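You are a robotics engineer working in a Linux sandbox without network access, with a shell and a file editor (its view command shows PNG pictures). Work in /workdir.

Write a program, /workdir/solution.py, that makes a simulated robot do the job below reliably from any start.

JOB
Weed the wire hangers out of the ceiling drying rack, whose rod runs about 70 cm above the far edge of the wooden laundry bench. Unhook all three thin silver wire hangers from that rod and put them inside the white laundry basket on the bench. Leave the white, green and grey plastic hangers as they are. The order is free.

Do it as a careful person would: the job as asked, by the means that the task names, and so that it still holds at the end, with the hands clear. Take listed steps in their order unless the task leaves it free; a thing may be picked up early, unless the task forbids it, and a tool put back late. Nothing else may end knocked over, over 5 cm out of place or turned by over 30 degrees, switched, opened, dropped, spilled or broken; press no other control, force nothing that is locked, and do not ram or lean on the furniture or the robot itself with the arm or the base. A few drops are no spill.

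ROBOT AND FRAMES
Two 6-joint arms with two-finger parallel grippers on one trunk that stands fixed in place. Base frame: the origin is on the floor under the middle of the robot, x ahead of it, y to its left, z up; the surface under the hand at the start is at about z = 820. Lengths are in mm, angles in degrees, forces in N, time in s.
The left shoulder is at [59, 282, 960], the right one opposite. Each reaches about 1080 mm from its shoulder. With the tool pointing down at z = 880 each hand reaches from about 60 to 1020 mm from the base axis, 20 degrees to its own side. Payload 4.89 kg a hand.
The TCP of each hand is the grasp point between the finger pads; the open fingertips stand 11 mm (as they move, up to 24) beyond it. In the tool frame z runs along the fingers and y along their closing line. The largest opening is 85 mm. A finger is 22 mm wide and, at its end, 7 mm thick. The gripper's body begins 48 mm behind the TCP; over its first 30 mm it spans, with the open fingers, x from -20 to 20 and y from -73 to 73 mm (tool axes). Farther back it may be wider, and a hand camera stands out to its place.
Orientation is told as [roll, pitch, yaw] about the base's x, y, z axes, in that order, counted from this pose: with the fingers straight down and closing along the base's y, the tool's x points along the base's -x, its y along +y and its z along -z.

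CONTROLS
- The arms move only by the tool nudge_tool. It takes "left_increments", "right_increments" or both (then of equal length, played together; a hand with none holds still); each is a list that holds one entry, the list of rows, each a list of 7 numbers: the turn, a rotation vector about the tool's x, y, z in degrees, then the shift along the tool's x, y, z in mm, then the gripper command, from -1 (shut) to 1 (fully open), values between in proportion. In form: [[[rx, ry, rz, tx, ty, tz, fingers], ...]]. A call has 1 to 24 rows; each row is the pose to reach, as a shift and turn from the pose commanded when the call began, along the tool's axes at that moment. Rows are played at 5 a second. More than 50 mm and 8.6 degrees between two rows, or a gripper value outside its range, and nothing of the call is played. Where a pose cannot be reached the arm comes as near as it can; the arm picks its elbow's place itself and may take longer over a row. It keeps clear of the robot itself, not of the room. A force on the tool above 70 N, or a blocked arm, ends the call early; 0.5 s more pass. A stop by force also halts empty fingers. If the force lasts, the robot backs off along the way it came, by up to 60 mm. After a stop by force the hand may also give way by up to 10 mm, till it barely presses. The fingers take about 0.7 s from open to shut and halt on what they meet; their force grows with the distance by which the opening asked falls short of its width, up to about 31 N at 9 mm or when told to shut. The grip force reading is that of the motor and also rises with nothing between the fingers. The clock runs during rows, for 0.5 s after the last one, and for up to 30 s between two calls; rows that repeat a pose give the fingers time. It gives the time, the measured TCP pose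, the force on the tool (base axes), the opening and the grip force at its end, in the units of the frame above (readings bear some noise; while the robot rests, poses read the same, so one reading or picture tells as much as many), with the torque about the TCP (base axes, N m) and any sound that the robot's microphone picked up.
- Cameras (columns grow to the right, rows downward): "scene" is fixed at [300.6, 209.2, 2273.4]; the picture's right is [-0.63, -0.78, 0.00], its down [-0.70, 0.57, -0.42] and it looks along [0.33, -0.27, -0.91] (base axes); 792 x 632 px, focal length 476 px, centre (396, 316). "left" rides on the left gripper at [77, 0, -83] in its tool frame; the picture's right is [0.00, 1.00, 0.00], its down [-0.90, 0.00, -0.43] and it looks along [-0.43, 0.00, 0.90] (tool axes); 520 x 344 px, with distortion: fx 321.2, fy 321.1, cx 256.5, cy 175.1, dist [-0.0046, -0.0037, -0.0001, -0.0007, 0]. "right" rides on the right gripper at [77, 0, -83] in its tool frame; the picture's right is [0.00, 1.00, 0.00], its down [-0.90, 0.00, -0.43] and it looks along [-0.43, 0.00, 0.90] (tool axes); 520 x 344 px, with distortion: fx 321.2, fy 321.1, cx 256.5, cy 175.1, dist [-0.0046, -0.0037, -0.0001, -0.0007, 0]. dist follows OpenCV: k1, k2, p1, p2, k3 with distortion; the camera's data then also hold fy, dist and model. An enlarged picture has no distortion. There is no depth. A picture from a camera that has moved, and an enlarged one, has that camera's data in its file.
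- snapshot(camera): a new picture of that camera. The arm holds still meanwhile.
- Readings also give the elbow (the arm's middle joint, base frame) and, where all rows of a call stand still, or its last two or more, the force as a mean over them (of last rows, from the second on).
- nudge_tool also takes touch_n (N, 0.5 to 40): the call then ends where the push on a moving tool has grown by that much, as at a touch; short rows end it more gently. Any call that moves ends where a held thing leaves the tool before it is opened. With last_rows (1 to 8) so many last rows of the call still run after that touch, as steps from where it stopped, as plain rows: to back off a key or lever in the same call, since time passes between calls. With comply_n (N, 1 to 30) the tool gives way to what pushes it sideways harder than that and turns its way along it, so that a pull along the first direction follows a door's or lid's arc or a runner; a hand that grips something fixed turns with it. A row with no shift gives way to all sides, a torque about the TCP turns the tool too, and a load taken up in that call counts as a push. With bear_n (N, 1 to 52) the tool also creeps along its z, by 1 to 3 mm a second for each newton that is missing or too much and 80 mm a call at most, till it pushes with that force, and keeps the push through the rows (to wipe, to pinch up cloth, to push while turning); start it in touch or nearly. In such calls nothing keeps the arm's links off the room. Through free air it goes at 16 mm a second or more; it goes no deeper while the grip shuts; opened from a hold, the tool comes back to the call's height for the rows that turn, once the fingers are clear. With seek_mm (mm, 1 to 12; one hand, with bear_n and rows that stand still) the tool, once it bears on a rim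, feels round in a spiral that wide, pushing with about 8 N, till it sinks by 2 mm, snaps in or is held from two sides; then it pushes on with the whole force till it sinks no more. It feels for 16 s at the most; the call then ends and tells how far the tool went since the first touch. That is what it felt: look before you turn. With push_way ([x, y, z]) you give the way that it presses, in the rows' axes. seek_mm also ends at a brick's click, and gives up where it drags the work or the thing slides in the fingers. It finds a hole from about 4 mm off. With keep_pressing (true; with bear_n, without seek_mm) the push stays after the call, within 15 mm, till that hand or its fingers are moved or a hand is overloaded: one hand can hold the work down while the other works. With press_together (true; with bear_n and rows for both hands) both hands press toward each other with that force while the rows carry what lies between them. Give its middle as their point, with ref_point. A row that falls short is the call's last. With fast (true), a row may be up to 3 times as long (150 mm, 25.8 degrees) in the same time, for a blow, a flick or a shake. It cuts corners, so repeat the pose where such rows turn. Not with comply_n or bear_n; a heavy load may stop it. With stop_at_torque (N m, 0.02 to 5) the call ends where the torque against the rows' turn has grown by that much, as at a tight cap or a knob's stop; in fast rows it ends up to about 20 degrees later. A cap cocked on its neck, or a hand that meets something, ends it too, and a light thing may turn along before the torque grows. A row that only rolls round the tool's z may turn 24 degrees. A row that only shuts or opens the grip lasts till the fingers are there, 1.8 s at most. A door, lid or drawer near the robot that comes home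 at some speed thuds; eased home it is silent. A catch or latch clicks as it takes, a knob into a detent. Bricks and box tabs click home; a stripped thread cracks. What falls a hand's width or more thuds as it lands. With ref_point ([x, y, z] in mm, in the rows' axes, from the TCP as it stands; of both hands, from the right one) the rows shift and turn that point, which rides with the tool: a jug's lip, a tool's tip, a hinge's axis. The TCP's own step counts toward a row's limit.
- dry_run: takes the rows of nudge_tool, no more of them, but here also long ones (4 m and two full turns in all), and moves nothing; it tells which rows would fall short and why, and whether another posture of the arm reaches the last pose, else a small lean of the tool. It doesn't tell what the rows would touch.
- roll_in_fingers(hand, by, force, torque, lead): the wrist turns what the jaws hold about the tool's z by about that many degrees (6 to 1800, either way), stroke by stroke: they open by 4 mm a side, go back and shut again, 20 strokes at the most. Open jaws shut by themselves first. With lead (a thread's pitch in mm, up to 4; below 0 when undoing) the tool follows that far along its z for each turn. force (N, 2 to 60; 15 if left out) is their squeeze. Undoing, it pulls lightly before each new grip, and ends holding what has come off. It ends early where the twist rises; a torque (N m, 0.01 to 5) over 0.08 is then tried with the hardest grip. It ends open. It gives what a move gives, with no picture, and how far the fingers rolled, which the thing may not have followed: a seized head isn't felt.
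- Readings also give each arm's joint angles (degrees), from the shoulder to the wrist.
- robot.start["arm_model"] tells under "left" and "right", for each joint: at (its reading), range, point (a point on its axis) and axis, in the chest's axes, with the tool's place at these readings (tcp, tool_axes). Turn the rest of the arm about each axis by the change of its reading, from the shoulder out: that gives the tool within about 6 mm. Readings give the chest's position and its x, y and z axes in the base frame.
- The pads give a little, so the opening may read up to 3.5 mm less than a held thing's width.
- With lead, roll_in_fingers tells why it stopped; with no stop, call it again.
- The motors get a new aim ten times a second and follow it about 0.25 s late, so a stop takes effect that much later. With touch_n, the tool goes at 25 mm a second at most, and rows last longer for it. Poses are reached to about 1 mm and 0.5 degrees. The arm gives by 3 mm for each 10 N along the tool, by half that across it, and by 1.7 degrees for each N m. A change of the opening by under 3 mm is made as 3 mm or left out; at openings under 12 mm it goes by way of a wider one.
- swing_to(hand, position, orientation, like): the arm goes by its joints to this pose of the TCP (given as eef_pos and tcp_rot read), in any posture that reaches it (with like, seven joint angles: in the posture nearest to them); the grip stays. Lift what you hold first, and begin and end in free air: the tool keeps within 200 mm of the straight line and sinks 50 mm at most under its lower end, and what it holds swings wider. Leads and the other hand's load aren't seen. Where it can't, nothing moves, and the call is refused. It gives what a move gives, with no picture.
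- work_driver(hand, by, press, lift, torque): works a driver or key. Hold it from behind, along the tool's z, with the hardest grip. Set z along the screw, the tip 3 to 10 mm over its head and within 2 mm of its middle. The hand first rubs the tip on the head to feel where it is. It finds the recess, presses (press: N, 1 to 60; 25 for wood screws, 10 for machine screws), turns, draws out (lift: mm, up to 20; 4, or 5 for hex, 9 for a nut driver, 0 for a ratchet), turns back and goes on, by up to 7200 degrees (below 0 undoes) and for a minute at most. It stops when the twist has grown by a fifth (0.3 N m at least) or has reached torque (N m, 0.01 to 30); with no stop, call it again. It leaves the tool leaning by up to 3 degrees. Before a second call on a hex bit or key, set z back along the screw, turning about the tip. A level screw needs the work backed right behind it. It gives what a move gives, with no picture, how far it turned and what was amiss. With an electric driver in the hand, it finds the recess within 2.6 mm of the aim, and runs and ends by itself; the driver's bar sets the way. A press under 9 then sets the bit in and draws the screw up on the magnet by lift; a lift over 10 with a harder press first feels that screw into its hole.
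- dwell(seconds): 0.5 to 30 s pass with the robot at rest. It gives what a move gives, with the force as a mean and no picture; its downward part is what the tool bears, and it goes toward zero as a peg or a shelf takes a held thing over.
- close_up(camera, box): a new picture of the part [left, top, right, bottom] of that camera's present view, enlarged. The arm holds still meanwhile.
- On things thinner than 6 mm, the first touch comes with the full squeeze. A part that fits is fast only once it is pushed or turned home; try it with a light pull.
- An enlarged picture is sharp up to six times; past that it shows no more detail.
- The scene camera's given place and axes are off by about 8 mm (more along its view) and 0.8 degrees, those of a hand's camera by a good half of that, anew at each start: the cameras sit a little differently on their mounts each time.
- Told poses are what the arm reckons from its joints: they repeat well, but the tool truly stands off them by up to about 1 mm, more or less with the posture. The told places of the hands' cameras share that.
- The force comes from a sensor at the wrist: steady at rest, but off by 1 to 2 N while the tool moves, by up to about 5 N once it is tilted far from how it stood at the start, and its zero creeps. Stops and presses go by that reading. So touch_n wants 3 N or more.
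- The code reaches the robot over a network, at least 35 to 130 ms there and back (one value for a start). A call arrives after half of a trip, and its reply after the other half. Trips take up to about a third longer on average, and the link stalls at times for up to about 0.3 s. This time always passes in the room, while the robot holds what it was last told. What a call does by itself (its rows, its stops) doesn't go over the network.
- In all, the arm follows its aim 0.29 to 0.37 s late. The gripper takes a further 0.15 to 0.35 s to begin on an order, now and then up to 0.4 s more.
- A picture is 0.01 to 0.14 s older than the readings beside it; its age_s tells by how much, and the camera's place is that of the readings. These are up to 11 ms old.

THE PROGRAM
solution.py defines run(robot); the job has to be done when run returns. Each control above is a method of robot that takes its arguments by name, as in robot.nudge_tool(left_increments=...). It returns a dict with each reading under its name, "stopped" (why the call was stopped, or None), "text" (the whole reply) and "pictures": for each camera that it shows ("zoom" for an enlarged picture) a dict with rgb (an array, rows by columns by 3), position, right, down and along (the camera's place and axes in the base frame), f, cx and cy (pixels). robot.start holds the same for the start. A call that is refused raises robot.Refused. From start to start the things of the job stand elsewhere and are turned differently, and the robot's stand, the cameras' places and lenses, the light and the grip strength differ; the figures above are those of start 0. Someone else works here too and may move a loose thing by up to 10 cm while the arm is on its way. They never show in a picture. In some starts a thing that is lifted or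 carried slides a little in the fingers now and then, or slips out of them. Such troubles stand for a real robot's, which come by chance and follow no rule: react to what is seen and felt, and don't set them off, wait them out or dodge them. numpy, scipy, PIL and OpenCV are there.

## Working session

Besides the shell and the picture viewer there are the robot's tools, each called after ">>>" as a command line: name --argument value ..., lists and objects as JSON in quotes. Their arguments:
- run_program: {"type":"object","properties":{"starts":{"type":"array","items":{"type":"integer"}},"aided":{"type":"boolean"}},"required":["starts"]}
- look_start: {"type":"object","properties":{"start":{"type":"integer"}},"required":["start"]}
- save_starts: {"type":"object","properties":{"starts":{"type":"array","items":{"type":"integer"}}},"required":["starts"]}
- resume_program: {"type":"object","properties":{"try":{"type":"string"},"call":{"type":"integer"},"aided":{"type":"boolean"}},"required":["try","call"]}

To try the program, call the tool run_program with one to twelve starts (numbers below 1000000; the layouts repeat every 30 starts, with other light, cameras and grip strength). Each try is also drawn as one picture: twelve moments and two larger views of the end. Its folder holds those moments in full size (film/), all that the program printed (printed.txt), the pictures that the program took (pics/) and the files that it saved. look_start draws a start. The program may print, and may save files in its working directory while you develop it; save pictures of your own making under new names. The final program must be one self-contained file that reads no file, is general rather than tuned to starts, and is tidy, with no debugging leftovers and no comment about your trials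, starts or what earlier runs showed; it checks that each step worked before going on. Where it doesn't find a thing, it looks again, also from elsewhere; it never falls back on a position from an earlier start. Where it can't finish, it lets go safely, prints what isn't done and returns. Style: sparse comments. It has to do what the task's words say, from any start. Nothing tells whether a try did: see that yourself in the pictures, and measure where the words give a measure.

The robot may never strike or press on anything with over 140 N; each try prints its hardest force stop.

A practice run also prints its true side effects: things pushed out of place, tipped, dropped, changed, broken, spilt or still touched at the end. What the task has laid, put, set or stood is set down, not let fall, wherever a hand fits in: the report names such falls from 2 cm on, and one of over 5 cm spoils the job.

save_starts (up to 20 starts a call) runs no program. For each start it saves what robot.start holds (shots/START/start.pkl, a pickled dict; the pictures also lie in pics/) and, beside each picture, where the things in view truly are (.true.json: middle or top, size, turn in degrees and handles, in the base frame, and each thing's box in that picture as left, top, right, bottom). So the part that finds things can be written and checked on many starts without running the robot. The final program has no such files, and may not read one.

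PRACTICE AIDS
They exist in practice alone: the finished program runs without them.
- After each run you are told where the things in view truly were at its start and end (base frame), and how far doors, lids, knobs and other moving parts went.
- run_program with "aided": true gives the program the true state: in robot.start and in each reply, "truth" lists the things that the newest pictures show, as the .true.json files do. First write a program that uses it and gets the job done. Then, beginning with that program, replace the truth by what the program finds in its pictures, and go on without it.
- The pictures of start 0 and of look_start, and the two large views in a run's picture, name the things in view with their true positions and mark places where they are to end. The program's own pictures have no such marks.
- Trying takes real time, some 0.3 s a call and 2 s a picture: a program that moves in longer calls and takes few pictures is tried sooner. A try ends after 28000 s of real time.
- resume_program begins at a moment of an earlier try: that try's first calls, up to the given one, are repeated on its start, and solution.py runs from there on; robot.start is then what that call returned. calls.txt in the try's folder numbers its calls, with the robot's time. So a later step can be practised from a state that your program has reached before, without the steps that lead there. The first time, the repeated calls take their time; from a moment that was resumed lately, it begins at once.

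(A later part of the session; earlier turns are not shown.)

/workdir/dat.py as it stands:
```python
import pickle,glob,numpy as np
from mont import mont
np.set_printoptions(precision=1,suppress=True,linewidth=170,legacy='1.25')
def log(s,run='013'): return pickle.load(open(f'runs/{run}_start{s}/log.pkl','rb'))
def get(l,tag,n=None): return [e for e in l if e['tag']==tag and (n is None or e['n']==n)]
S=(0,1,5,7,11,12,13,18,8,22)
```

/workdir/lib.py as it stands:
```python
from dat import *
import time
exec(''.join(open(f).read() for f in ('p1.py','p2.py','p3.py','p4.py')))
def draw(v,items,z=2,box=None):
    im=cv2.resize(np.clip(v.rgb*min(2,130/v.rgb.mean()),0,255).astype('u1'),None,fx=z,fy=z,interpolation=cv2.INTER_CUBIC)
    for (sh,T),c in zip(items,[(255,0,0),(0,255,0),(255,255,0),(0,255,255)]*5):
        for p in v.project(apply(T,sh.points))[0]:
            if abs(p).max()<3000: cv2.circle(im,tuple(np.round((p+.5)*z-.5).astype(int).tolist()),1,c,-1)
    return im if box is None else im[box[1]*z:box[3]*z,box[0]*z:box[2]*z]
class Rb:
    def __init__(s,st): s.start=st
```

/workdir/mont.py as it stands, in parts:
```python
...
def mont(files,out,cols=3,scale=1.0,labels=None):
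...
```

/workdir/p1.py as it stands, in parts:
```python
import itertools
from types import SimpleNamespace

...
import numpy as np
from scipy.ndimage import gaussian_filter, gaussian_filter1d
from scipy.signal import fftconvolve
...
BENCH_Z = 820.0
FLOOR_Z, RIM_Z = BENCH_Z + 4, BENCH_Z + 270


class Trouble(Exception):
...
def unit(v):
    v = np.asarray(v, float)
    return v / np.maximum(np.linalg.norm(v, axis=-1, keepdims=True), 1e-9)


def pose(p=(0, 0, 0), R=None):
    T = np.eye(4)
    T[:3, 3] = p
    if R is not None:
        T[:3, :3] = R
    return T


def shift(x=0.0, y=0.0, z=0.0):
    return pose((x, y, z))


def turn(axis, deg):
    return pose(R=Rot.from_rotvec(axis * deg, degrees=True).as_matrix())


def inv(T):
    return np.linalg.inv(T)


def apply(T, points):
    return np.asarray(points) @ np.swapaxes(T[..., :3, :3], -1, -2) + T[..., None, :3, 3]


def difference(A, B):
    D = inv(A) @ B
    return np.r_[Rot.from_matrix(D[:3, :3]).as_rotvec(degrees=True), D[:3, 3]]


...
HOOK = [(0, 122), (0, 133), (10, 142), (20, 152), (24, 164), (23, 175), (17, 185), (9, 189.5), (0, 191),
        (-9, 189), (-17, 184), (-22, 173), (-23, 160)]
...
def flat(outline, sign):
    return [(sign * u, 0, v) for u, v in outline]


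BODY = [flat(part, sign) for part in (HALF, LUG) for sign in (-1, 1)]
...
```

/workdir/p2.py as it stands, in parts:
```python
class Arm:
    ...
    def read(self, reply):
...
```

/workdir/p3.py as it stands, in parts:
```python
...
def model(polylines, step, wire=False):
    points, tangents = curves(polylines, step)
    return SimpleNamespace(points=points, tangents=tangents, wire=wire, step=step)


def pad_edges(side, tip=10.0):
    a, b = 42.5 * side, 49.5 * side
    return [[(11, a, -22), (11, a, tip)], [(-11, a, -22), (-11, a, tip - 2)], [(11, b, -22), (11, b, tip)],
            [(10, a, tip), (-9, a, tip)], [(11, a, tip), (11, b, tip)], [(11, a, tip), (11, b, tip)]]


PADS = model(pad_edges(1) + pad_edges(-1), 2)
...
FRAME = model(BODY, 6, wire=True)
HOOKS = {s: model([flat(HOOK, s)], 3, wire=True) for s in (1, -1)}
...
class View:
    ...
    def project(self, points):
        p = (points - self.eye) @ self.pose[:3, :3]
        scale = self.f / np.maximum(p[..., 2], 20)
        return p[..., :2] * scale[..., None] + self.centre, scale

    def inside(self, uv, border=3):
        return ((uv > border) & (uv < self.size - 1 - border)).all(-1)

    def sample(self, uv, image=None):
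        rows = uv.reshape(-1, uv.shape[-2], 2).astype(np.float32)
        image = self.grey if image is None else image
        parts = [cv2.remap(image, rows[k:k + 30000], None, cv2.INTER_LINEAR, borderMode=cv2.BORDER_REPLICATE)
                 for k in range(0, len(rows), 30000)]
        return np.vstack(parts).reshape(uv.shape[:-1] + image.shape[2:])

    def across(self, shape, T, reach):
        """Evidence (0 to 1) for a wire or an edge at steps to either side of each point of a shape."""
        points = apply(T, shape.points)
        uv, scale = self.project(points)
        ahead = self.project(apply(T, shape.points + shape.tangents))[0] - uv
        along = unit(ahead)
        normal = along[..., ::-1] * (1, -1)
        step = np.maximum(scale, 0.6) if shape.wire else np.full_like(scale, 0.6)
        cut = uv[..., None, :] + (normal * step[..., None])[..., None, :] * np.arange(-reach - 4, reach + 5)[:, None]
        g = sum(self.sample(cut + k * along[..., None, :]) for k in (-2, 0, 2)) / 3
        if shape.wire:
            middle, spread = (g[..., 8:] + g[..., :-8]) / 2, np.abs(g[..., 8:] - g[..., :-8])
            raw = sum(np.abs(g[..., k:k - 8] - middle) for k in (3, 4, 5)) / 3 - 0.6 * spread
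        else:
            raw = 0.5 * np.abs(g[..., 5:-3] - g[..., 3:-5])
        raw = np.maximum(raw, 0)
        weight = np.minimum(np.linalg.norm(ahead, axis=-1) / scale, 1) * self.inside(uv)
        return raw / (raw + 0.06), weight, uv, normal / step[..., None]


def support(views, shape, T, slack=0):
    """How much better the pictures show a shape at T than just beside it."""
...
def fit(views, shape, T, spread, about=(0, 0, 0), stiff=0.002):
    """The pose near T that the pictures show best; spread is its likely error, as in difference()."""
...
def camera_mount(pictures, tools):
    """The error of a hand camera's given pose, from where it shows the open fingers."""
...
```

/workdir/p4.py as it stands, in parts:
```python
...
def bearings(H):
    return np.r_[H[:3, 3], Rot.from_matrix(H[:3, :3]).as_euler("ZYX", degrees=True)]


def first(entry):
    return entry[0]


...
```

View /workdir/v/a.png

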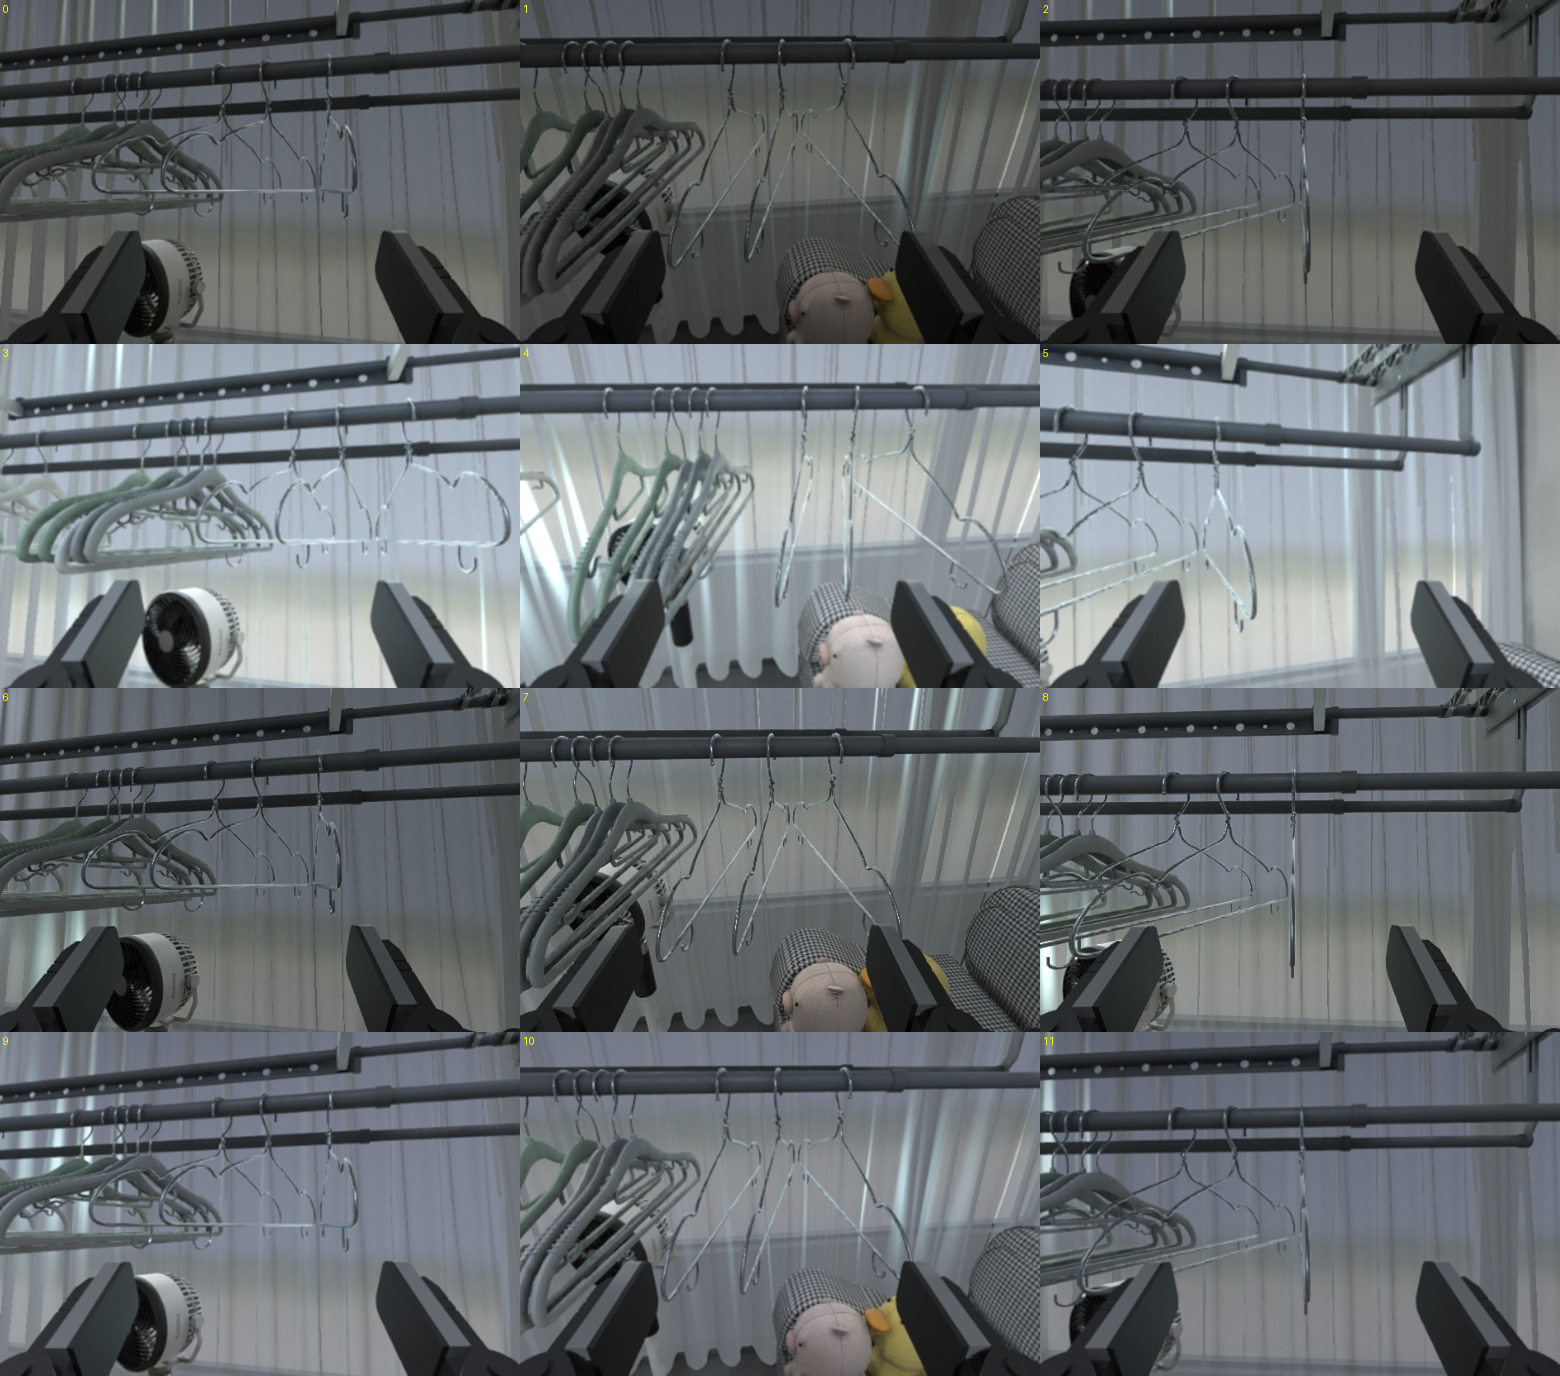

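```bash
cd /workdir && cat > w2.py <<'E'
from lib import *
ims=[]
for s,side in ((0,'left'),(7,'right'),(13,'left'),(22,'right')):
    d=pickle.load(open(f'shots/{s}/start.pkl','rb'))
    A=Arm(Rb(d),side);m,T,sc=camera_mount([d['pictures'][side]],[A.tool])
    v=View(d['pictures'][side],m)
    for sg in (-1,1):
        u=v.project(apply(A.tool,[(0,44*sg,0)]))[0][0].astype(int)
        ims.append(draw(v,[(PADS,A.tool)],5,(u[0]-40+12*sg,u[1]-35,u[0]+40+12*sg,u[1]+65)))
mont(ims,'v/a.png',4,1)
E
python w2.py
```

```text
(no output)
```

View /workdir/v/a.png

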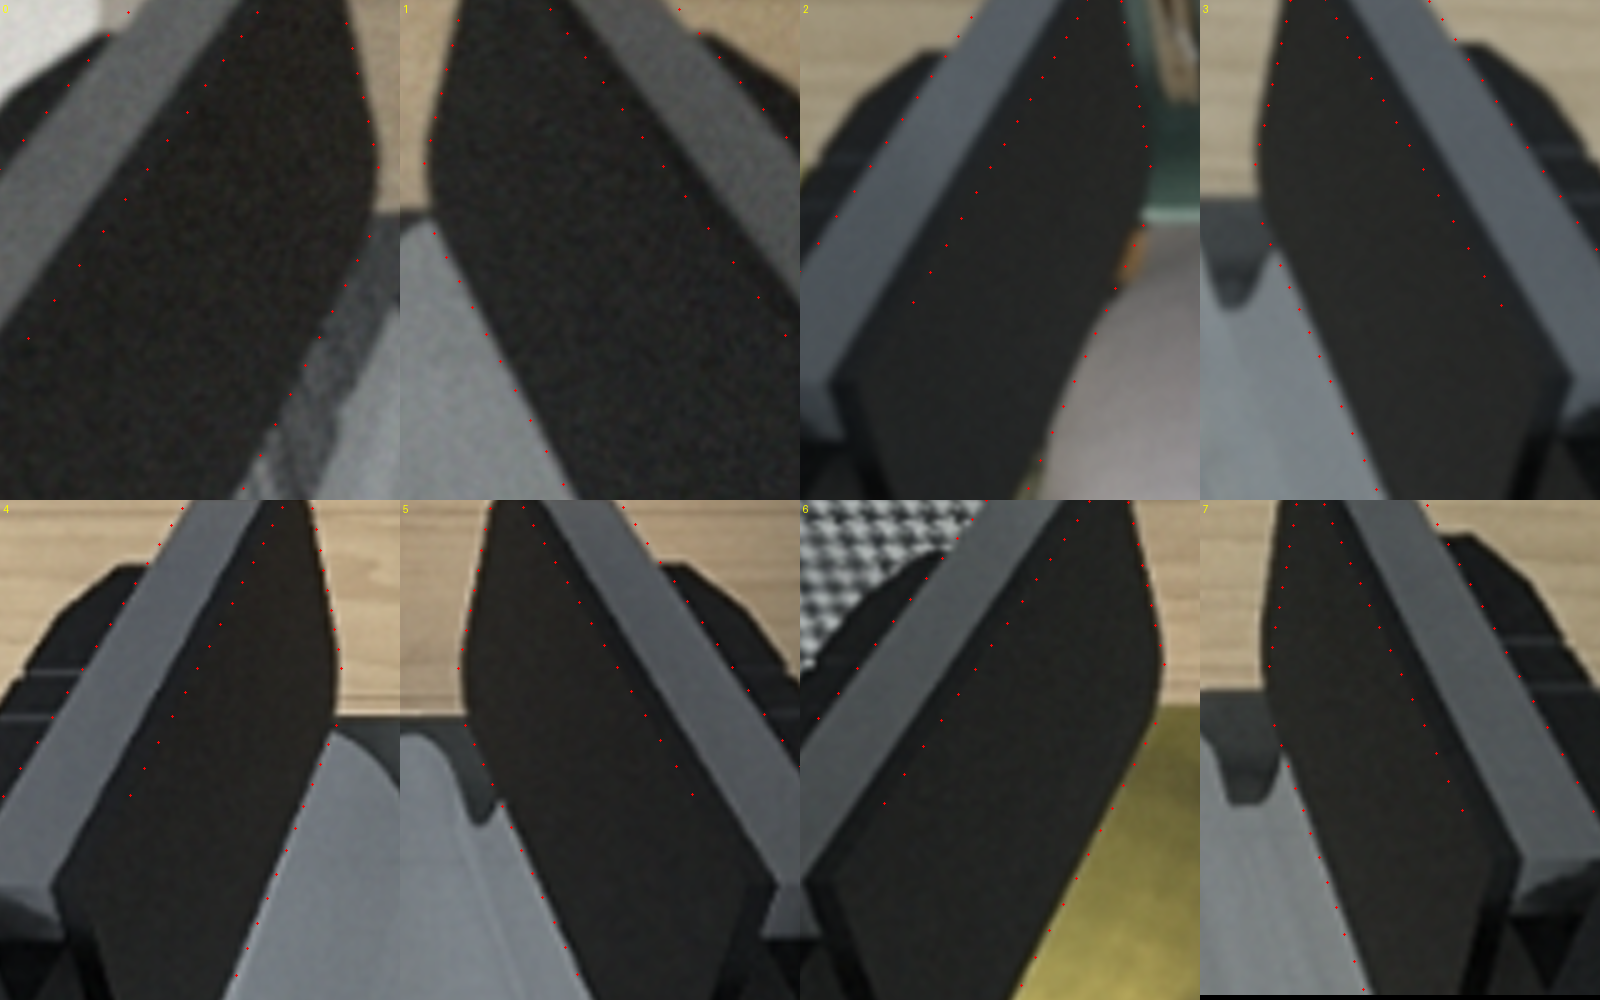

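```bash
cd /workdir && cat > w3.py <<'E'
from lib import *
import lib
from scipy.optimize import minimize
def mk(p):
    a,a2,b,tip,tip2,w,w2=p
    L=[]
    for s in (1,-1):
        L+=[[(w,a2*s,-24),(w,a2*s,tip2-1)],[(-w2,a*s,-20),(-w2,a*s,tip-2)],[(w,b*s,-24),(w,b*s,tip2-1)],[(9,a*s,tip),(-9,a*s,tip)]]+[[(w,a2*s,tip2),(w,b*s,tip2)]]*3
    return L
def mdl(p):
    P=[];Tn=[]
    for c,n in zip(mk(p),[14,12,14,10,3,3,3]*2):
        c=np.array(c,float);P.append(c[0]+(c[1]-c[0])*((np.arange(n)+.5)/n)[:,None]);Tn.append(np.tile(unit(c[1]-c[0]),(n,1)))
    return SimpleNamespace(points=np.vstack(P),tangents=np.vstack(Tn),wire=False)
V=[]
for s in range(0,30):
    d=pickle.load(open(f'shots/{s}/start.pkl','rb'))
    for side in ('left','right'):
        A=Arm(Rb(d),side);v=View(d['pictures'][side]);v.pose=inv(A.tool)@v.pose;v.eye=v.pose[:3,3];V.append(v)
p=np.array([42.5,43.8,49.5,10,8.5,11,11])
for it in range(4):
    m=mdl(p);Ts=[fit([v],m,np.eye(4),(.4,.4,.4,5,5,5)) for v in V]
    D=np.array([difference(np.eye(4),T) for T in Ts]);print(p,D.mean(0),D.std(0),np.mean([support([v],m,T) for v,T in zip(V,Ts)]))
    def f(x):
        m=mdl(np.r_[42.5,x]);return -np.mean([(lambda e,w,*_:(e[:,1:4].mean(1)*w).sum()/w.sum())(*v.across(m,T,2)) for v,T in zip(V,Ts)])
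    p[1:]=minimize(f,p[1:],method='Powell',bounds=[(x-1.5,x+1.5) for x in p[1:]],options=dict(maxiter=2,xtol=.03)).x
print(p)
E
time python w3.py
```

```text
[42.5 43.8 49.5 10.   8.5 11.  11. ] [-0.  -0.2  0.2 -0.2  0.2 -0.9] [0.3 0.3 0.3 3.7 3.2 4.7] 0.49933401665307503
[42.5 44.1 49.3 10.6  8.1 11.  10.5] [-0.1 -0.2  0.1 -0.2  0.2 -1.1] [0.2 0.2 0.3 3.6 3.2 4.7] 0.5913617496608761
[42.5 44.1 49.3 10.7  8.  11.  10.5] [-0.1 -0.1  0.1 -0.2  0.2 -1.1] [0.2 0.2 0.3 3.6 3.2 4.8] 0.5918262520655078
[42.5 44.1 49.3 10.8  8.  11.  10.5] [-0.1 -0.1  0.1 -0.2  0.2 -1.1] [0.3 0.2 0.3 3.6 3.2 4.8] 0.5918118002856226
[42.5 44.1 49.3 10.8  8.  11.  10.5]
real	0m16.088s
user	0m23.615s
sys	0m1.345s
```

```bash
cd /workdir && python - <<'E'
s=open('p3.py').read()
a=s.index('def pad_edges');b=s.index('PADS =')
s=s[:a]+'''def pad_edges(side):
    face, inner, outer = 42.5 * side, 44.1 * side, 49.3 * side
    return [[(11, inner, -24), (11, inner, 7)], [(11, outer, -24), (11, outer, 7)], [(9, face, 10.8), (-9, face, 10.8)],
            [(-10.5, face, -20), (-10.5, face, 9)]] + 3 * [[(11, inner, 8), (11, outer, 8)]]


'''+s[b:]
s+='''

def rod_places(views):
    """Where (x, z) a dark rod may run across in front of the robot, the best first."""
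    grid = np.stack(np.meshgrid(np.arange(740, 1160, 3.0), np.arange(1400, 1620, 2.0), np.arange(-380, 0, 20.0),
                                indexing="ij"), -1)[..., [0, 2, 1]]
    score = 0
    for view, side in itertools.product(views, (-1, 1)):
        out = side * unit(np.cross(Y, grid - view.eye))
        inner, outer = (view.sample(view.project(grid + r * out)[0]) for r in (ROD_RADIUS - 4, ROD_RADIUS + 4))
        score = score + np.tanh(3 * (outer - inner)).mean(-1)
    return [grid[i, j, 0, ::2] for i, j in peaks(score, 11)]


def peaks(score, size):
    cells = np.argwhere(score == maximum_filter(score, size))
    return cells[np.argsort(-score[tuple(cells.T)])]


def scan(views, shape, poses):
    """A quick, forgiving score for a wire shape at each of many poses."""
    total = 0
    for view in views:
        pixels = np.dstack(np.meshgrid(*map(np.arange, view.size)))
        maps = []
        for angle in np.arange(12) * np.pi / 12:
            along, normal = np.array([[np.cos(angle), np.sin(angle)], [-np.sin(angle), np.cos(angle)]])
            g = sum(view.sample(pixels + k * along) for k in (-3, -1.5, 0, 1.5, 3)) / 5
            a, b = (view.sample(pixels + k * normal, g) for k in (-3, 3))
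            raw = np.maximum(np.abs(g - (a + b) / 2) - 0.6 * np.abs(a - b), 0)
            near = maximum_filter(raw / (raw + 0.08), 3)
            maps.append(gaussian_filter(near, 1.3) - gaussian_filter(near, 8))
        uv = view.project(apply(poses, shape.points))[0]
        ahead = view.project(apply(poses, shape.points + shape.tangents))[0] - uv
        bins = np.round(np.arctan2(ahead[..., 1], ahead[..., 0]) * 12 / np.pi).astype(int) % 12
        u, v = np.moveaxis(np.clip(np.round(uv), 0, view.size - 1).astype(int), -1, 0)
        total = total + (np.array(maps)[bins, v, u] * view.inside(uv)).mean(-1)
    return total / len(views)
'''
open('p3.py','w').write(s)
s=open('p1.py').read()
s=s.replace('gaussian_filter, gaussian_filter1d','gaussian_filter, gaussian_filter1d, maximum_filter').replace("FLOOR_Z, RIM_Z = BENCH_Z + 4, BENCH_Z + 270\n","FLOOR_Z, RIM_Z = BENCH_Z + 4, BENCH_Z + 270\nROD_RADIUS, ROD_V = 11.5, 177.0\n")
open('p1.py','w').write(s)
E
cat >> lib.py <<'E'
def mount_of(l,side):
    st=l[0]['start'];A=Arm(Rb(st),side)
    es=[e for e in l[1:] if e['n']==0 and e['tag'] in (('A','B') if side=='right' else ('basket',))]
    return camera_mount([st['pictures'][side]]+[e['pic'] for e in es],[A.tool]+[e['tool'] for e in es])[0]
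def wires(t): return sorted([x for x in t if x['name']=='wire hanger'],key=lambda x:x['centre'][1])
E
cat > w4.py <<'E'
from lib import *
for s in S:
    l=log(s);m=mount_of(l,'right');t0=time.time()
    es=[get(l,t,0)[0] for t in 'AB'];vs=[View(e['pic'],m) for e in es]
    print(s,[(w['centre'][1],(w['yaw']+90)%180-90) for w in wires(es[1]['truth'])])
    ys,yaws=np.arange(-520,200,3.),np.arange(-45,46,1.5)
    for x,z in rod_places(vs)[:3]:
        P=np.array([shift(x,y,z-ROD_V) for y in ys])[:,None]@np.array([turn(Z,a) for a in yaws])
        sc=scan(vs,model(BODY,12,True),P)
        print('   ',x,z,[(ys[i],yaws[j],round(sc[i,j],3)) for i,j in peaks(sc,9)[:6]])
    print(round(time.time()-t0,1))
E
python w4.py
```

```text
0 [(-297.0, 4.0), (-210.0, -17.0), (-141.0, -17.0)]
    851.0 1514.0 [(-499.0, -45.0, 0.189), (-454.0, -24.0, 0.119), (-280.0, 1.5, 0.104), (-409.0, -18.0, 0.101), (-307.0, -24.0, 0.101), (-460.0, -40.5, 0.095)]
    929.0 1500.0 [(-340.0, -24.0, 0.154), (-295.0, 4.5, 0.142), (-142.0, 18.0, 0.137), (-208.0, -18.0, 0.134), (-139.0, -18.0, 0.127), (-190.0, -4.5, 0.123)]
    1151.0 1506.0 [(-208.0, -6.0, 0.195), (-226.0, -12.0, 0.171), (-205.0, -18.0, 0.17), (-439.0, -24.0, 0.164), (-109.0, -6.0, 0.154), (-133.0, 0.0, 0.152)]
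4.3
1 [(-397.0, 4.0), (-310.0, -17.0), (-241.0, -17.0)]
    851.0 1512.0 [(-337.0, -27.0, 0.161), (-403.0, -16.5, 0.102), (-412.0, -36.0, 0.079), (-310.0, -3.0, 0.075), (-118.0, 24.0, 0.071), (56.0, 43.5, 0.065)]
    1151.0 1502.0 [(-490.0, -27.0, 0.249), (-379.0, -18.0, 0.22), (-259.0, -10.5, 0.172), (-325.0, -3.0, 0.155), (-31.0, 10.5, 0.123), (-493.0, -18.0, 0.122)]
    1073.0 1480.0 [(-448.0, -27.0, 0.213), (182.0, 30.0, 0.159), (-322.0, -3.0, 0.156), (-472.0, -16.5, 0.136), (-241.0, 4.5, 0.124), (-250.0, -9.0, 0.112)]
4.2
5 [(-297.0, 4.0), (-211.0, -17.0), (-141.0, -17.0)]
    845.0 1514.0 [(-493.0, -45.0, 0.169), (-325.0, -6.0, 0.094), (-277.0, 1.5, 0.088), (-1.0, 37.5, 0.087), (-451.0, -42.0, 0.082), (-271.0, -19.5, 0.079)]
    1139.0 1504.0 [(-229.0, -12.0, 0.178), (-352.0, -6.0, 0.169), (-208.0, -4.5, 0.155), (-205.0, -19.5, 0.145), (-289.0, 0.0, 0.14), (-115.0, -7.5, 0.135)]
    1067.0 1482.0 [(-403.0, -12.0, 0.168), (-328.0, -4.5, 0.123), (-253.0, 3.0, 0.122), (-352.0, -19.5, 0.116), (-427.0, -13.5, 0.112), (-175.0, 10.5, 0.111)]
4.4
7 [(-397.0, 4.0), (-310.0, -17.0), (-241.0, -17.0)]
    848.0 1512.0 [(-466.0, -25.5, 0.081), (-211.0, -10.5, 0.08), (-298.0, -1.5, 0.074), (23.0, 40.5, 0.07), (-13.0, 37.5, 0.069), (-490.0, -43.5, 0.069)]
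    932.0 1498.0 [(-241.0, -18.0, 0.155), (-310.0, -16.5, 0.154), (-226.0, -10.5, 0.147), (-169.0, -1.5, 0.128), (-364.0, -9.0, 0.111), (-286.0, -16.5, 0.11)]
    1070.0 1480.0 [(-475.0, -18.0, 0.145), (-325.0, -3.0, 0.137), (170.0, 28.5, 0.118), (-172.0, -1.5, 0.117), (-328.0, -16.5, 0.114), (-502.0, -19.5, 0.114)]
4.4
11 [(-397.0, 4.0), (-311.0, -17.0), (-241.0, -17.0)]
    851.0 1514.0 [(-301.0, -1.5, 0.094), (-409.0, -18.0, 0.082), (-211.0, 12.0, 0.069), (-232.0, 9.0, 0.063), (-493.0, -43.5, 0.062), (-16.0, 37.5, 0.061)]
    932.0 1502.0 [(-241.0, -18.0, 0.162), (-313.0, -18.0, 0.139), (-454.0, -19.5, 0.111), (-97.0, 24.0, 0.092), (-115.0, 22.5, 0.089), (-403.0, 1.5, 0.081)]
    1073.0 1486.0 [(-481.0, -18.0, 0.131), (164.0, 28.5, 0.127), (-259.0, -10.5, 0.102), (-331.0, -4.5, 0.091), (-304.0, -1.5, 0.091), (-406.0, -24.0, 0.089)]
4.5
12 [(-197.0, 4.0), (-110.0, -17.0), (-41.0, -17.0)]
    848.0 1516.0 [(-469.0, -43.5, 0.159), (-277.0, -19.5, 0.129), (-250.0, 6.0, 0.121), (-178.0, 16.5, 0.098), (-331.0, -6.0, 0.096), (-427.0, -39.0, 0.096)]
    935.0 1500.0 [(-196.0, 4.5, 0.182), (-310.0, -19.5, 0.16), (-109.0, -18.0, 0.129), (-340.0, -6.0, 0.123), (-499.0, -37.5, 0.122), (-43.0, -16.5, 0.11)]
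    1073.0 1488.0 [(-358.0, -19.5, 0.173), (-229.0, 6.0, 0.171), (-358.0, -6.0, 0.142), (-46.0, 22.5, 0.133), (-283.0, 0.0, 0.131), (-187.0, 9.0, 0.128)]
4.9
13 [(-297.0, 4.0), (-210.0, -17.0), (-141.0, -17.0)]
    851.0 1512.0 [(-499.0, -45.0, 0.168), (-307.0, -24.0, 0.13), (-322.0, -4.5, 0.088), (-31.0, 34.5, 0.083), (-358.0, -10.5, 0.082), (-295.0, 3.0, 0.075)]
    1151.0 1506.0 [(-439.0, -24.0, 0.197), (-226.0, -12.0, 0.178), (-208.0, -16.5, 0.147), (-211.0, 16.5, 0.133), (-289.0, 0.0, 0.121), (-298.0, -12.0, 0.12)]
    1073.0 1484.0 [(-406.0, -24.0, 0.209), (-403.0, -10.5, 0.14), (-427.0, -13.5, 0.135), (53.0, 30.0, 0.098), (-280.0, -12.0, 0.089), (-175.0, 10.5, 0.085)]
4.5
18 [(-197.0, 4.0), (-110.0, -17.0), (-41.0, -17.0)]
    851.0 1512.0 [(-280.0, -19.5, 0.149), (-478.0, -43.5, 0.135), (-178.0, 16.5, 0.106), (44.0, 40.5, 0.087), (-91.0, 27.0, 0.076), (-436.0, -39.0, 0.071)]
    1145.0 1504.0 [(-388.0, -19.5, 0.209), (-88.0, 1.5, 0.127), (-61.0, -4.5, 0.122), (2.0, 16.5, 0.12), (-160.0, -1.5, 0.12), (-91.0, 16.5, 0.117)]
    1073.0 1484.0 [(-361.0, -19.5, 0.205), (-190.0, 9.0, 0.125), (-235.0, -7.5, 0.122), (-160.0, -1.5, 0.099), (101.0, 33.0, 0.098), (-463.0, -27.0, 0.096)]
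4.7
8 [(-297.0, 4.0), (-210.0, -17.0), (-141.0, -17.0)]
    848.0 1510.0 [(-499.0, -45.0, 0.18), (-217.0, -9.0, 0.086), (-295.0, 3.0, 0.085), (-460.0, -40.5, 0.084), (-418.0, -36.0, 0.065), (-73.0, 31.5, 0.062)]
    1145.0 1500.0 [(-220.0, -10.5, 0.171), (-340.0, -4.5, 0.171), (-130.0, 1.5, 0.164), (-268.0, -10.5, 0.149), (-202.0, -16.5, 0.144), (-103.0, -6.0, 0.121)]
    1064.0 1480.0 [(-403.0, -10.5, 0.137), (-427.0, -13.5, 0.107), (-283.0, 0.0, 0.105), (-253.0, -9.0, 0.099), (-73.0, 21.0, 0.092), (-331.0, -16.5, 0.091)]
4.3
22 [(-297.0, 4.0), (-210.0, -17.0), (-141.0, -17.0)]
    848.0 1512.0 [(-505.0, -45.0, 0.171), (-286.0, 1.5, 0.105), (-316.0, -3.0, 0.104), (-220.0, 12.0, 0.1), (-463.0, -40.5, 0.096), (-364.0, -10.5, 0.084)]
    1142.0 1502.0 [(-217.0, -10.5, 0.194), (-130.0, 1.5, 0.186), (-199.0, -16.5, 0.173), (-328.0, -3.0, 0.167), (-103.0, -6.0, 0.147), (-160.0, 10.5, 0.137)]
    1070.0 1480.0 [(-406.0, -10.5, 0.158), (-280.0, 1.5, 0.133), (-430.0, -12.0, 0.122), (-175.0, 12.0, 0.108), (-328.0, -3.0, 0.107), (-505.0, -19.5, 0.106)]
4.3
```

```bash
cd /workdir && python - <<'E'
s=open('p3.py').read()
a=s.index('def scan(')
s=s[:a]+'''def scan(views, shape, poses):
    """A quick, forgiving score for a wire shape at each of many poses."""
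    total = 0
    for view in views:
        uv, scale = view.project(apply(poses, shape.points))
        ahead = view.project(apply(poses, shape.points + shape.tangents))[0] - uv
        bins = np.round(np.arctan2(ahead[..., 1], ahead[..., 0]) * 12 / np.pi).astype(int) % 12
        u, v = np.moveaxis(np.clip(np.round(uv), 0, view.size - 1).astype(int), -1, 0)
        weight = view.inside(uv) * np.minimum(np.linalg.norm(ahead, axis=-1) / scale, 1)
        total = total + np.sqrt(0.05 + np.maximum((view.lines[bins, v, u] * weight).mean(-1), -0.05))
    return total / len(views)
'''
s=s.replace('''    def across(self''','''    @cached_property
    def lines(self):
        """For each of twelve directions, how much a thin line stands out near each pixel."""
        pixels = np.dstack(np.meshgrid(*map(np.arange, self.size)))
        maps = []
        for angle in np.arange(12) * np.pi / 12:
            along, normal = np.array([[np.cos(angle), np.sin(angle)], [-np.sin(angle), np.cos(angle)]])
            g = sum(self.sample(pixels + k * along) for k in (-3, -1.5, 0, 1.5, 3)) / 5
            a, b = (self.sample(pixels + k * normal, g) for k in (-3, 3))
            raw = np.maximum(np.abs(g - (a + b) / 2) - 0.6 * np.abs(a - b), 0)
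            near = maximum_filter(raw / (raw + 0.08), 3)
            near = gaussian_filter(near, 1.3) - gaussian_filter(near, 8)
            maps.append(near / (near.std() + 0.02))
        return np.array(maps)

    def across(self''')
open('p3.py','w').write(s)
s=open('p1.py').read()
s=s.replace('from types','from functools import cached_property\nfrom types')
open('p1.py','w').write(s)
E
cat > w4.py <<'E'
from lib import *
for s in S:
    l=log(s);m=mount_of(l,'right');t0=time.time()
    es=[get(l,t,0)[0] for t in 'AB'];vs=[View(e['pic'],m) for e in es]
    print(s,[(w['centre'][1],(w['yaw']+90)%180-90) for w in wires(es[1]['truth'])])
    ys,yaws=np.arange(-520,200,3.),np.arange(-45,46,1.5)
    for x,z in [(940,1503)]:
        P=np.array([shift(x,y,z-ROD_V) for y in ys])[:,None]@np.array([turn(Z,a) for a in yaws])
        sc=scan(vs,model(BODY,12,True),P)
        for i,j in peaks(sc,9)[:7]:
            H=fit(vs,FRAME,P[i,j],(.5,.5,1.5,4,4,4))
            print('   ',(ys[i],yaws[j],round(sc[i,j],2)),bearings(H),[round(support([v],FRAME,H,2),2) for v in vs],[round(support(vs,HOOKS[k],H,2),2) for k in (1,-1)])
    print(round(time.time()-t0,1))
E
python w4.py
```

```text
0 [(-297.0, 4.0), (-210.0, -17.0), (-141.0, -17.0)]
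    (-139.0, -16.5, 1.19) [ 941.4 -139.3 1328.2  -16.5   -0.     0.1] [0.54, 0.57] [0.52, 0.36]
    (-208.0, -16.5, 1.08) [ 940.  -208.9 1328.2  -16.7    0.1    0.3] [0.6, 0.54] [0.37, 0.49]
    (-295.0, 4.5, 0.99) [ 944.5 -296.7 1327.5    4.2   -0.6   -0.1] [0.55, 0.51] [0.61, 0.57]
    (-145.0, -39.0, 0.77) [ 940.1 -146.  1328.2  -38.    -0.1    0. ] [0.35, 0.17] [0.18, 0.21]
    (-82.0, -36.0, 0.77) [ 942.8  -81.5 1327.8  -35.9   -0.4    0.1] [0.33, 0.22] [0.05, 0.07]
    (-166.0, -31.5, 0.75) [ 937.2 -161.4 1328.3  -32.3   -0.1    0.1] [0.4, 0.14] [0.09, 0.05]
    (-208.0, -28.5, 0.75) [ 945.5 -209.2 1328.1  -29.2   -0.1   -0.3] [0.34, 0.18] [0.27, 0.28]
2.1
1 [(-397.0, 4.0), (-310.0, -17.0), (-241.0, -17.0)]
    (-391.0, 4.5, 1.17) [ 941.  -390.8 1325.3    4.1   -0.3    0.3] [0.52, 0.56] [0.5, 0.36]
    (-235.0, -16.5, 1.09) [ 940.7 -234.9 1325.   -16.4    0.3    0.1] [0.51, 0.52] [0.47, 0.39]
    (-304.0, -16.5, 0.98) [ 940.1 -305.1 1324.7  -16.5    0.1   -0.4] [0.59, 0.44] [0.57, 0.58]
    (-382.0, -27.0, 0.88) [ 941.8 -382.6 1325.6  -26.9   -0.1   -0.7] [0.16, 0.73] [0.24, 0.16]
    (-352.0, 16.5, 0.73) [ 940.2 -352.7 1324.9   16.2    0.4    0.2] [0.29, 0.18] [0.08, 0.05]
    (-325.0, -22.5, 0.73) [ 937.9 -321.1 1325.2  -21.2   -0.1   -0.3] [0.24, 0.45] [0.02, 0.01]
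    (-391.0, 45.0, 0.73) [ 941.1 -390.9 1324.6   46.1    0.2   -0.1] [0.28, 0.13] [0.17, 0.12]
1.7
5 [(-297.0, 4.0), (-211.0, -17.0), (-141.0, -17.0)]
    (-142.0, -16.5, 1.25) [ 940.4 -141.9 1326.6  -16.8   -0.     0.1] [0.57, 0.55] [0.51, 0.36]
    (-211.0, -16.5, 1.13) [ 939.8 -211.5 1327.3  -16.8   -0.1   -0.1] [0.57, 0.56] [0.4, 0.49]
    (-298.0, 4.5, 1.03) [ 941.7 -298.8 1327.6    3.6   -0.2   -0.2] [0.58, 0.54] [0.61, 0.53]
    (-151.0, -37.5, 0.8) [ 935.2 -150.2 1326.5  -36.7   -0.4   -0.1] [0.35, 0.24] [0.12, 0.15]
    (-133.0, -28.5, 0.78) [ 944.7 -136.9 1326.3  -28.3   -0.2    0.3] [0.33, 0.24] [0.34, 0.16]
    (-169.0, -30.0, 0.74) [ 942.2 -169.2 1326.9  -30.    -0.2    0. ] [0.39, 0.17] [0.04, 0.08]
    (-184.0, -43.5, 0.72) [ 942.6 -185.  1327.3  -44.    -0.4    0. ] [0.33, 0.17] [0.11, 0.11]
1.9
7 [(-397.0, 4.0), (-310.0, -17.0), (-241.0, -17.0)]
    (-400.0, 3.0, 1.17) [ 940.8 -398.  1325.7    3.7   -0.1    0.1] [0.5, 0.51] [0.47, 0.33]
    (-241.0, -16.5, 0.98) [ 936.7 -240.  1325.   -17.2    0.6    0.4] [0.46, 0.46] [0.42, 0.39]
    (-310.0, -16.5, 0.96) [ 938.4 -310.8 1325.   -17.    -0.1    0.1] [0.54, 0.43] [0.46, 0.5]
    (-310.0, 37.5, 0.72) [ 936.4 -306.3 1325.2   38.5    0.1   -0.1] [0.26, 0.09] [0.12, 0.14]
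    (-340.0, 22.5, 0.7) [ 937.7 -340.2 1324.7   21.5    0.4   -0.1] [0.27, 0.13] [0.1, 0.09]
    (-403.0, 45.0, 0.68) [ 940.7 -403.7 1324.3   45.7    0.2    0.1] [0.23, 0.11] [0.08, 0.08]
    (-313.0, -31.5, 0.68) [ 945.4 -308.6 1324.4  -33.2    0.6    0.2] [0.27, 0.16] [0.24, 0.13]
1.9
11 [(-397.0, 4.0), (-311.0, -17.0), (-241.0, -17.0)]
    (-244.0, -18.0, 0.99) [ 940.1 -243.4 1329.3  -17.2   -0.3    0.3] [0.5, 0.53] [0.42, 0.36]
    (-403.0, 3.0, 0.92) [ 943.  -401.4 1330.7    3.3   -0.4    0.1] [0.54, 0.55] [0.45, 0.32]
    (-316.0, -18.0, 0.86) [ 939.4 -313.7 1329.4  -17.2   -0.5   -0.3] [0.58, 0.47] [0.57, 0.58]
    (-190.0, -34.5, 0.6) [ 937.7 -189.5 1328.3  -34.4   -0.1    0.1] [0.25, 0.15] [0.06, 0.06]
    (-112.0, -10.5, 0.59) [ 943.3 -108.8 1325.3   -8.3   -1.     0.3] [0.29, 0.28] [0.03, 0.16]
    (-397.0, 42.0, 0.58) [ 942.6 -394.3 1329.4   41.7    0.1   -0.1] [0.29, 0.08] [0.13, 0.15]
    (-268.0, 34.5, 0.58) [ 937.8 -266.3 1328.8   33.3    0.1   -0.4] [0.28, 0.14] [0.12, 0.1]
2.3
12 [(-197.0, 4.0), (-110.0, -17.0), (-41.0, -17.0)]
    (-40.0, -16.5, 1.19) [ 941.3  -39.7 1328.8  -16.7   -0.3    0.2] [0.54, 0.53] [0.5, 0.32]
    (-109.0, -16.5, 1.15) [ 940.4 -110.  1329.5  -16.8   -0.2    0.2] [0.57, 0.49] [0.38, 0.49]
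    (-196.0, 4.5, 0.98) [ 941.4 -196.6 1328.3    3.9   -0.1   -0.2] [0.57, 0.58] [0.53, 0.47]
    (-43.0, -40.5, 0.87) [ 937.8  -46.  1329.   -39.5   -0.6    0. ] [0.38, 0.21] [0.21, 0.23]
    (-64.0, -34.5, 0.79) [ 941.3  -63.4 1329.4  -32.    -0.6   -0.2] [0.41, 0.22] [0.11, 0.12]
    (-109.0, -34.5, 0.76) [ 942.1 -108.6 1329.4  -34.3   -0.6   -0.2] [0.32, 0.19] [0.25, 0.2]
    (-82.0, -4.5, 0.73) [ 943.4  -83.  1329.2   -4.3   -0.3    0.3] [0.39, 0.21] [0.11, 0.11]
1.8
13 [(-297.0, 4.0), (-210.0, -17.0), (-141.0, -17.0)]
    (-139.0, -16.5, 1.24) [ 940.7 -139.7 1327.6  -16.7    0.     0. ] [0.49, 0.56] [0.48, 0.32]
    (-208.0, -16.5, 1.1) [ 938.6 -209.3 1327.6  -16.8    0.3    0.1] [0.54, 0.54] [0.35, 0.47]
    (-295.0, 4.5, 1.04) [ 943.6 -297.2 1326.7    4.    -0.3   -0.1] [0.54, 0.5] [0.55, 0.48]
    (-151.0, -36.0, 0.8) [ 934.8 -151.2 1327.8  -35.7   -0.1    0.1] [0.34, 0.19] [0.13, 0.15]
    (-166.0, -31.5, 0.78) [ 942.4 -162.3 1327.6  -31.9   -0.1   -0.4] [0.39, 0.16] [0.08, 0.07]
    (-94.0, -31.5, 0.78) [ 941.1  -94.8 1327.8  -30.9   -0.5    0. ] [0.28, 0.22] [0.06, 0.06]
    (-346.0, -24.0, 0.74) [ 941.9 -347.3 1327.1  -23.9    0.2   -0.8] [0.1, 0.64] [0.09, 0.08]
1.7
18 [(-197.0, 4.0), (-110.0, -17.0), (-41.0, -17.0)]
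    (-40.0, -16.5, 1.25) [ 941.5  -41.1 1325.7  -16.6    0.2   -0.1] [0.47, 0.45] [0.5, 0.34]
    (-112.0, -16.5, 1.18) [ 939.2 -111.2 1326.9  -16.5   -0.4   -0.3] [0.5, 0.41] [0.34, 0.43]
    (-196.0, 4.5, 0.93) [ 939.1 -197.8 1328.     4.    -0.6   -0.3] [0.48, 0.48] [0.47, 0.39]
    (-49.0, -37.5, 0.91) [ 935.8  -48.9 1327.4  -38.2   -0.4   -0.1] [0.35, 0.19] [0.16, 0.17]
    (-76.0, -28.5, 0.83) [ 940.8  -74.5 1327.5  -28.4   -0.3    0.2] [0.31, 0.22] [0.13, 0.11]
    (-100.0, -39.0, 0.81) [ 943.6  -98.2 1327.2  -38.4   -0.5   -0.2] [0.28, 0.23] [0.02, 0.05]
    (65.0, -27.0, 0.78) [ 936.3   63.3 1326.2  -25.6    0.2    0.2] [0.3, 0.21] [0.09, 0.1]
2.2
8 [(-297.0, 4.0), (-210.0, -17.0), (-141.0, -17.0)]
    (-139.0, -16.5, 1.12) [ 940.9 -139.5 1323.2  -16.4    0.1   -0.2] [0.57, 0.56] [0.49, 0.38]
    (-208.0, -16.5, 1.1) [ 940.7 -209.4 1324.3  -16.6    0.4    0.1] [0.59, 0.53] [0.32, 0.47]
    (-295.0, 4.5, 1.04) [ 938.7 -295.7 1324.6    4.2   -0.    -0. ] [0.52, 0.53] [0.59, 0.55]
    (-232.0, -9.0, 0.73) [ 943.  -233.7 1325.2   -9.6    0.7   -0.7] [0.29, 0.38] [0.11, 0.07]
    (-139.0, 3.0, 0.72) [ 945.5 -137.3 1323.4    3.6    0.4   -1.1] [0.26, 0.42] [0.26, 0.29]
    (-214.0, -30.0, 0.68) [ 941.9 -213.8 1324.3  -30.6    0.2   -0.1] [0.29, 0.19] [0.16, 0.32]
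    (-178.0, -39.0, 0.67) [ 944.5 -178.6 1323.9  -39.8   -0.2   -0.3] [0.35, 0.15] [0.07, 0.09]
2.6
22 [(-297.0, 4.0), (-210.0, -17.0), (-141.0, -17.0)]
    (-139.0, -16.5, 1.26) [ 940.  -138.2 1324.7  -16.5   -0.1    0.3] [0.58, 0.61] [0.52, 0.36]
    (-208.0, -16.5, 1.19) [ 940.9 -208.  1325.5  -16.5    0.     0.1] [0.62, 0.58] [0.37, 0.48]
    (-295.0, 4.5, 1.06) [ 940.7 -294.8 1326.4    4.3    0.     0.1] [0.56, 0.54] [0.63, 0.58]
    (-151.0, -34.5, 0.8) [ 936.5 -149.2 1325.   -35.9   -0.3   -0. ] [0.38, 0.22] [0.1, 0.13]
    (-187.0, -43.5, 0.77) [ 937.7 -184.6 1325.6  -43.8   -0.4    0. ] [0.38, 0.16] [0.1, 0.08]
    (-103.0, -34.5, 0.71) [ 940.2 -101.3 1324.4  -34.1   -0.1    0. ] [0.29, 0.21] [0.09, 0.07]
    (-232.0, -42.0, 0.71) [ 942.7 -233.3 1326.1  -41.4   -0.    -0.1] [0.29, 0.15] [0.03, 0.1]
2.1
```

```bash
cd /workdir && cat > w5.py <<'E'
from lib import *
ims=[]
NECK={s:model([flat(HOOK[1:5],s)],2,True) for s in (1,-1)}
for s in S:
    l=log(s);m=mount_of(l,'right');t0=time.time()
    es=[get(l,t,0)[0] for t in 'AB'];vs=[View(e['pic'],m) for e in es]
    for w in wires(es[1]['truth']):
        k=1 if abs(w['yaw'])<90 else -1
        H=fit(vs,FRAME,shift(*w['centre'][:2],1326)@turn(Z,(w['yaw']+90)%180-90),(.5,.5,1.5,4,4,4))
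        print(s,k,[(round(np.degrees(np.arcsin(unit(H[:3,3]-v.eye)@H[:3,1]))),[round(support([v],NECK[j],H,1),2) for j in (k,-k)]) for v in vs])
        if s in (1,7,18):
            for v in vs:
                u=v.project(apply(H,[(0,0,150)]))[0][0].astype(int)
                ims.append(draw(v,[(HOOKS[k],H)],5,(u[0]-25,u[1]-38,u[0]+25,u[1]+35)))
mont(ims,'v/a.png',6,1)
E
python w5.py
```

```text
0 1 [(-5, [0.8, 0.57]), (-20, [0.69, 0.41])]
0 -1 [(27, [0.63, 0.27]), (8, [0.75, 0.14])]
0 1 [(35, [0.74, 0.18]), (16, [0.79, 0.21])]
1 1 [(-16, [0.77, 0.19]), (-30, [0.61, 0.28])]
1 -1 [(15, [0.68, 0.52]), (-2, [0.76, 0.69])]
1 1 [(23, [0.76, 0.2]), (5, [0.59, 0.39])]
5 1 [(-5, [0.8, 0.46]), (-21, [0.58, 0.27])]
5 -1 [(26, [0.7, 0.49]), (7, [0.75, 0.23])]
5 1 [(34, [0.78, 0.23]), (15, [0.76, 0.28])]
7 1 [(-17, [0.64, 0.12]), (-30, [0.6, 0.23])]
7 -1 [(14, [0.6, 0.19]), (-3, [0.66, 0.48])]
7 1 [(23, [0.62, 0.22]), (5, [0.54, 0.35])]
11 1 [(-17, [0.72, 0.14]), (-30, [0.66, 0.23])]
11 -1 [(15, [0.62, 0.34]), (-3, [0.73, 0.68])]
11 1 [(23, [0.72, 0.23]), (5, [0.58, 0.42])]
12 1 [(7, [0.62, 0.27]), (-9, [0.53, 0.24])]
12 -1 [(38, [0.58, 0.36]), (19, [0.78, 0.21])]
12 1 [(45, [0.64, 0.11]), (27, [0.77, 0.14])]
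13 1 [(-5, [0.69, 0.23]), (-20, [0.59, 0.33])]
13 -1 [(27, [0.63, 0.29]), (8, [0.71, 0.13])]
13 1 [(35, [0.77, 0.2]), (16, [0.77, 0.17])]
18 1 [(7, [0.61, 0.1]), (-9, [0.55, 0.25])]
18 -1 [(37, [0.54, 0.31]), (19, [0.75, 0.25])]
18 1 [(45, [0.66, 0.17]), (27, [0.78, 0.15])]
8 1 [(-5, [0.77, 0.52]), (-20, [0.67, 0.36])]
8 -1 [(27, [0.7, 0.38]), (9, [0.72, 0.11])]
8 1 [(35, [0.67, 0.25]), (17, [0.77, 0.32])]
22 1 [(-4, [0.8, 0.69]), (-19, [0.69, 0.4])]
22 -1 [(27, [0.74, 0.45]), (9, [0.75, 0.1])]
22 1 [(35, [0.79, 0.2]), (17, [0.77, 0.32])]
```

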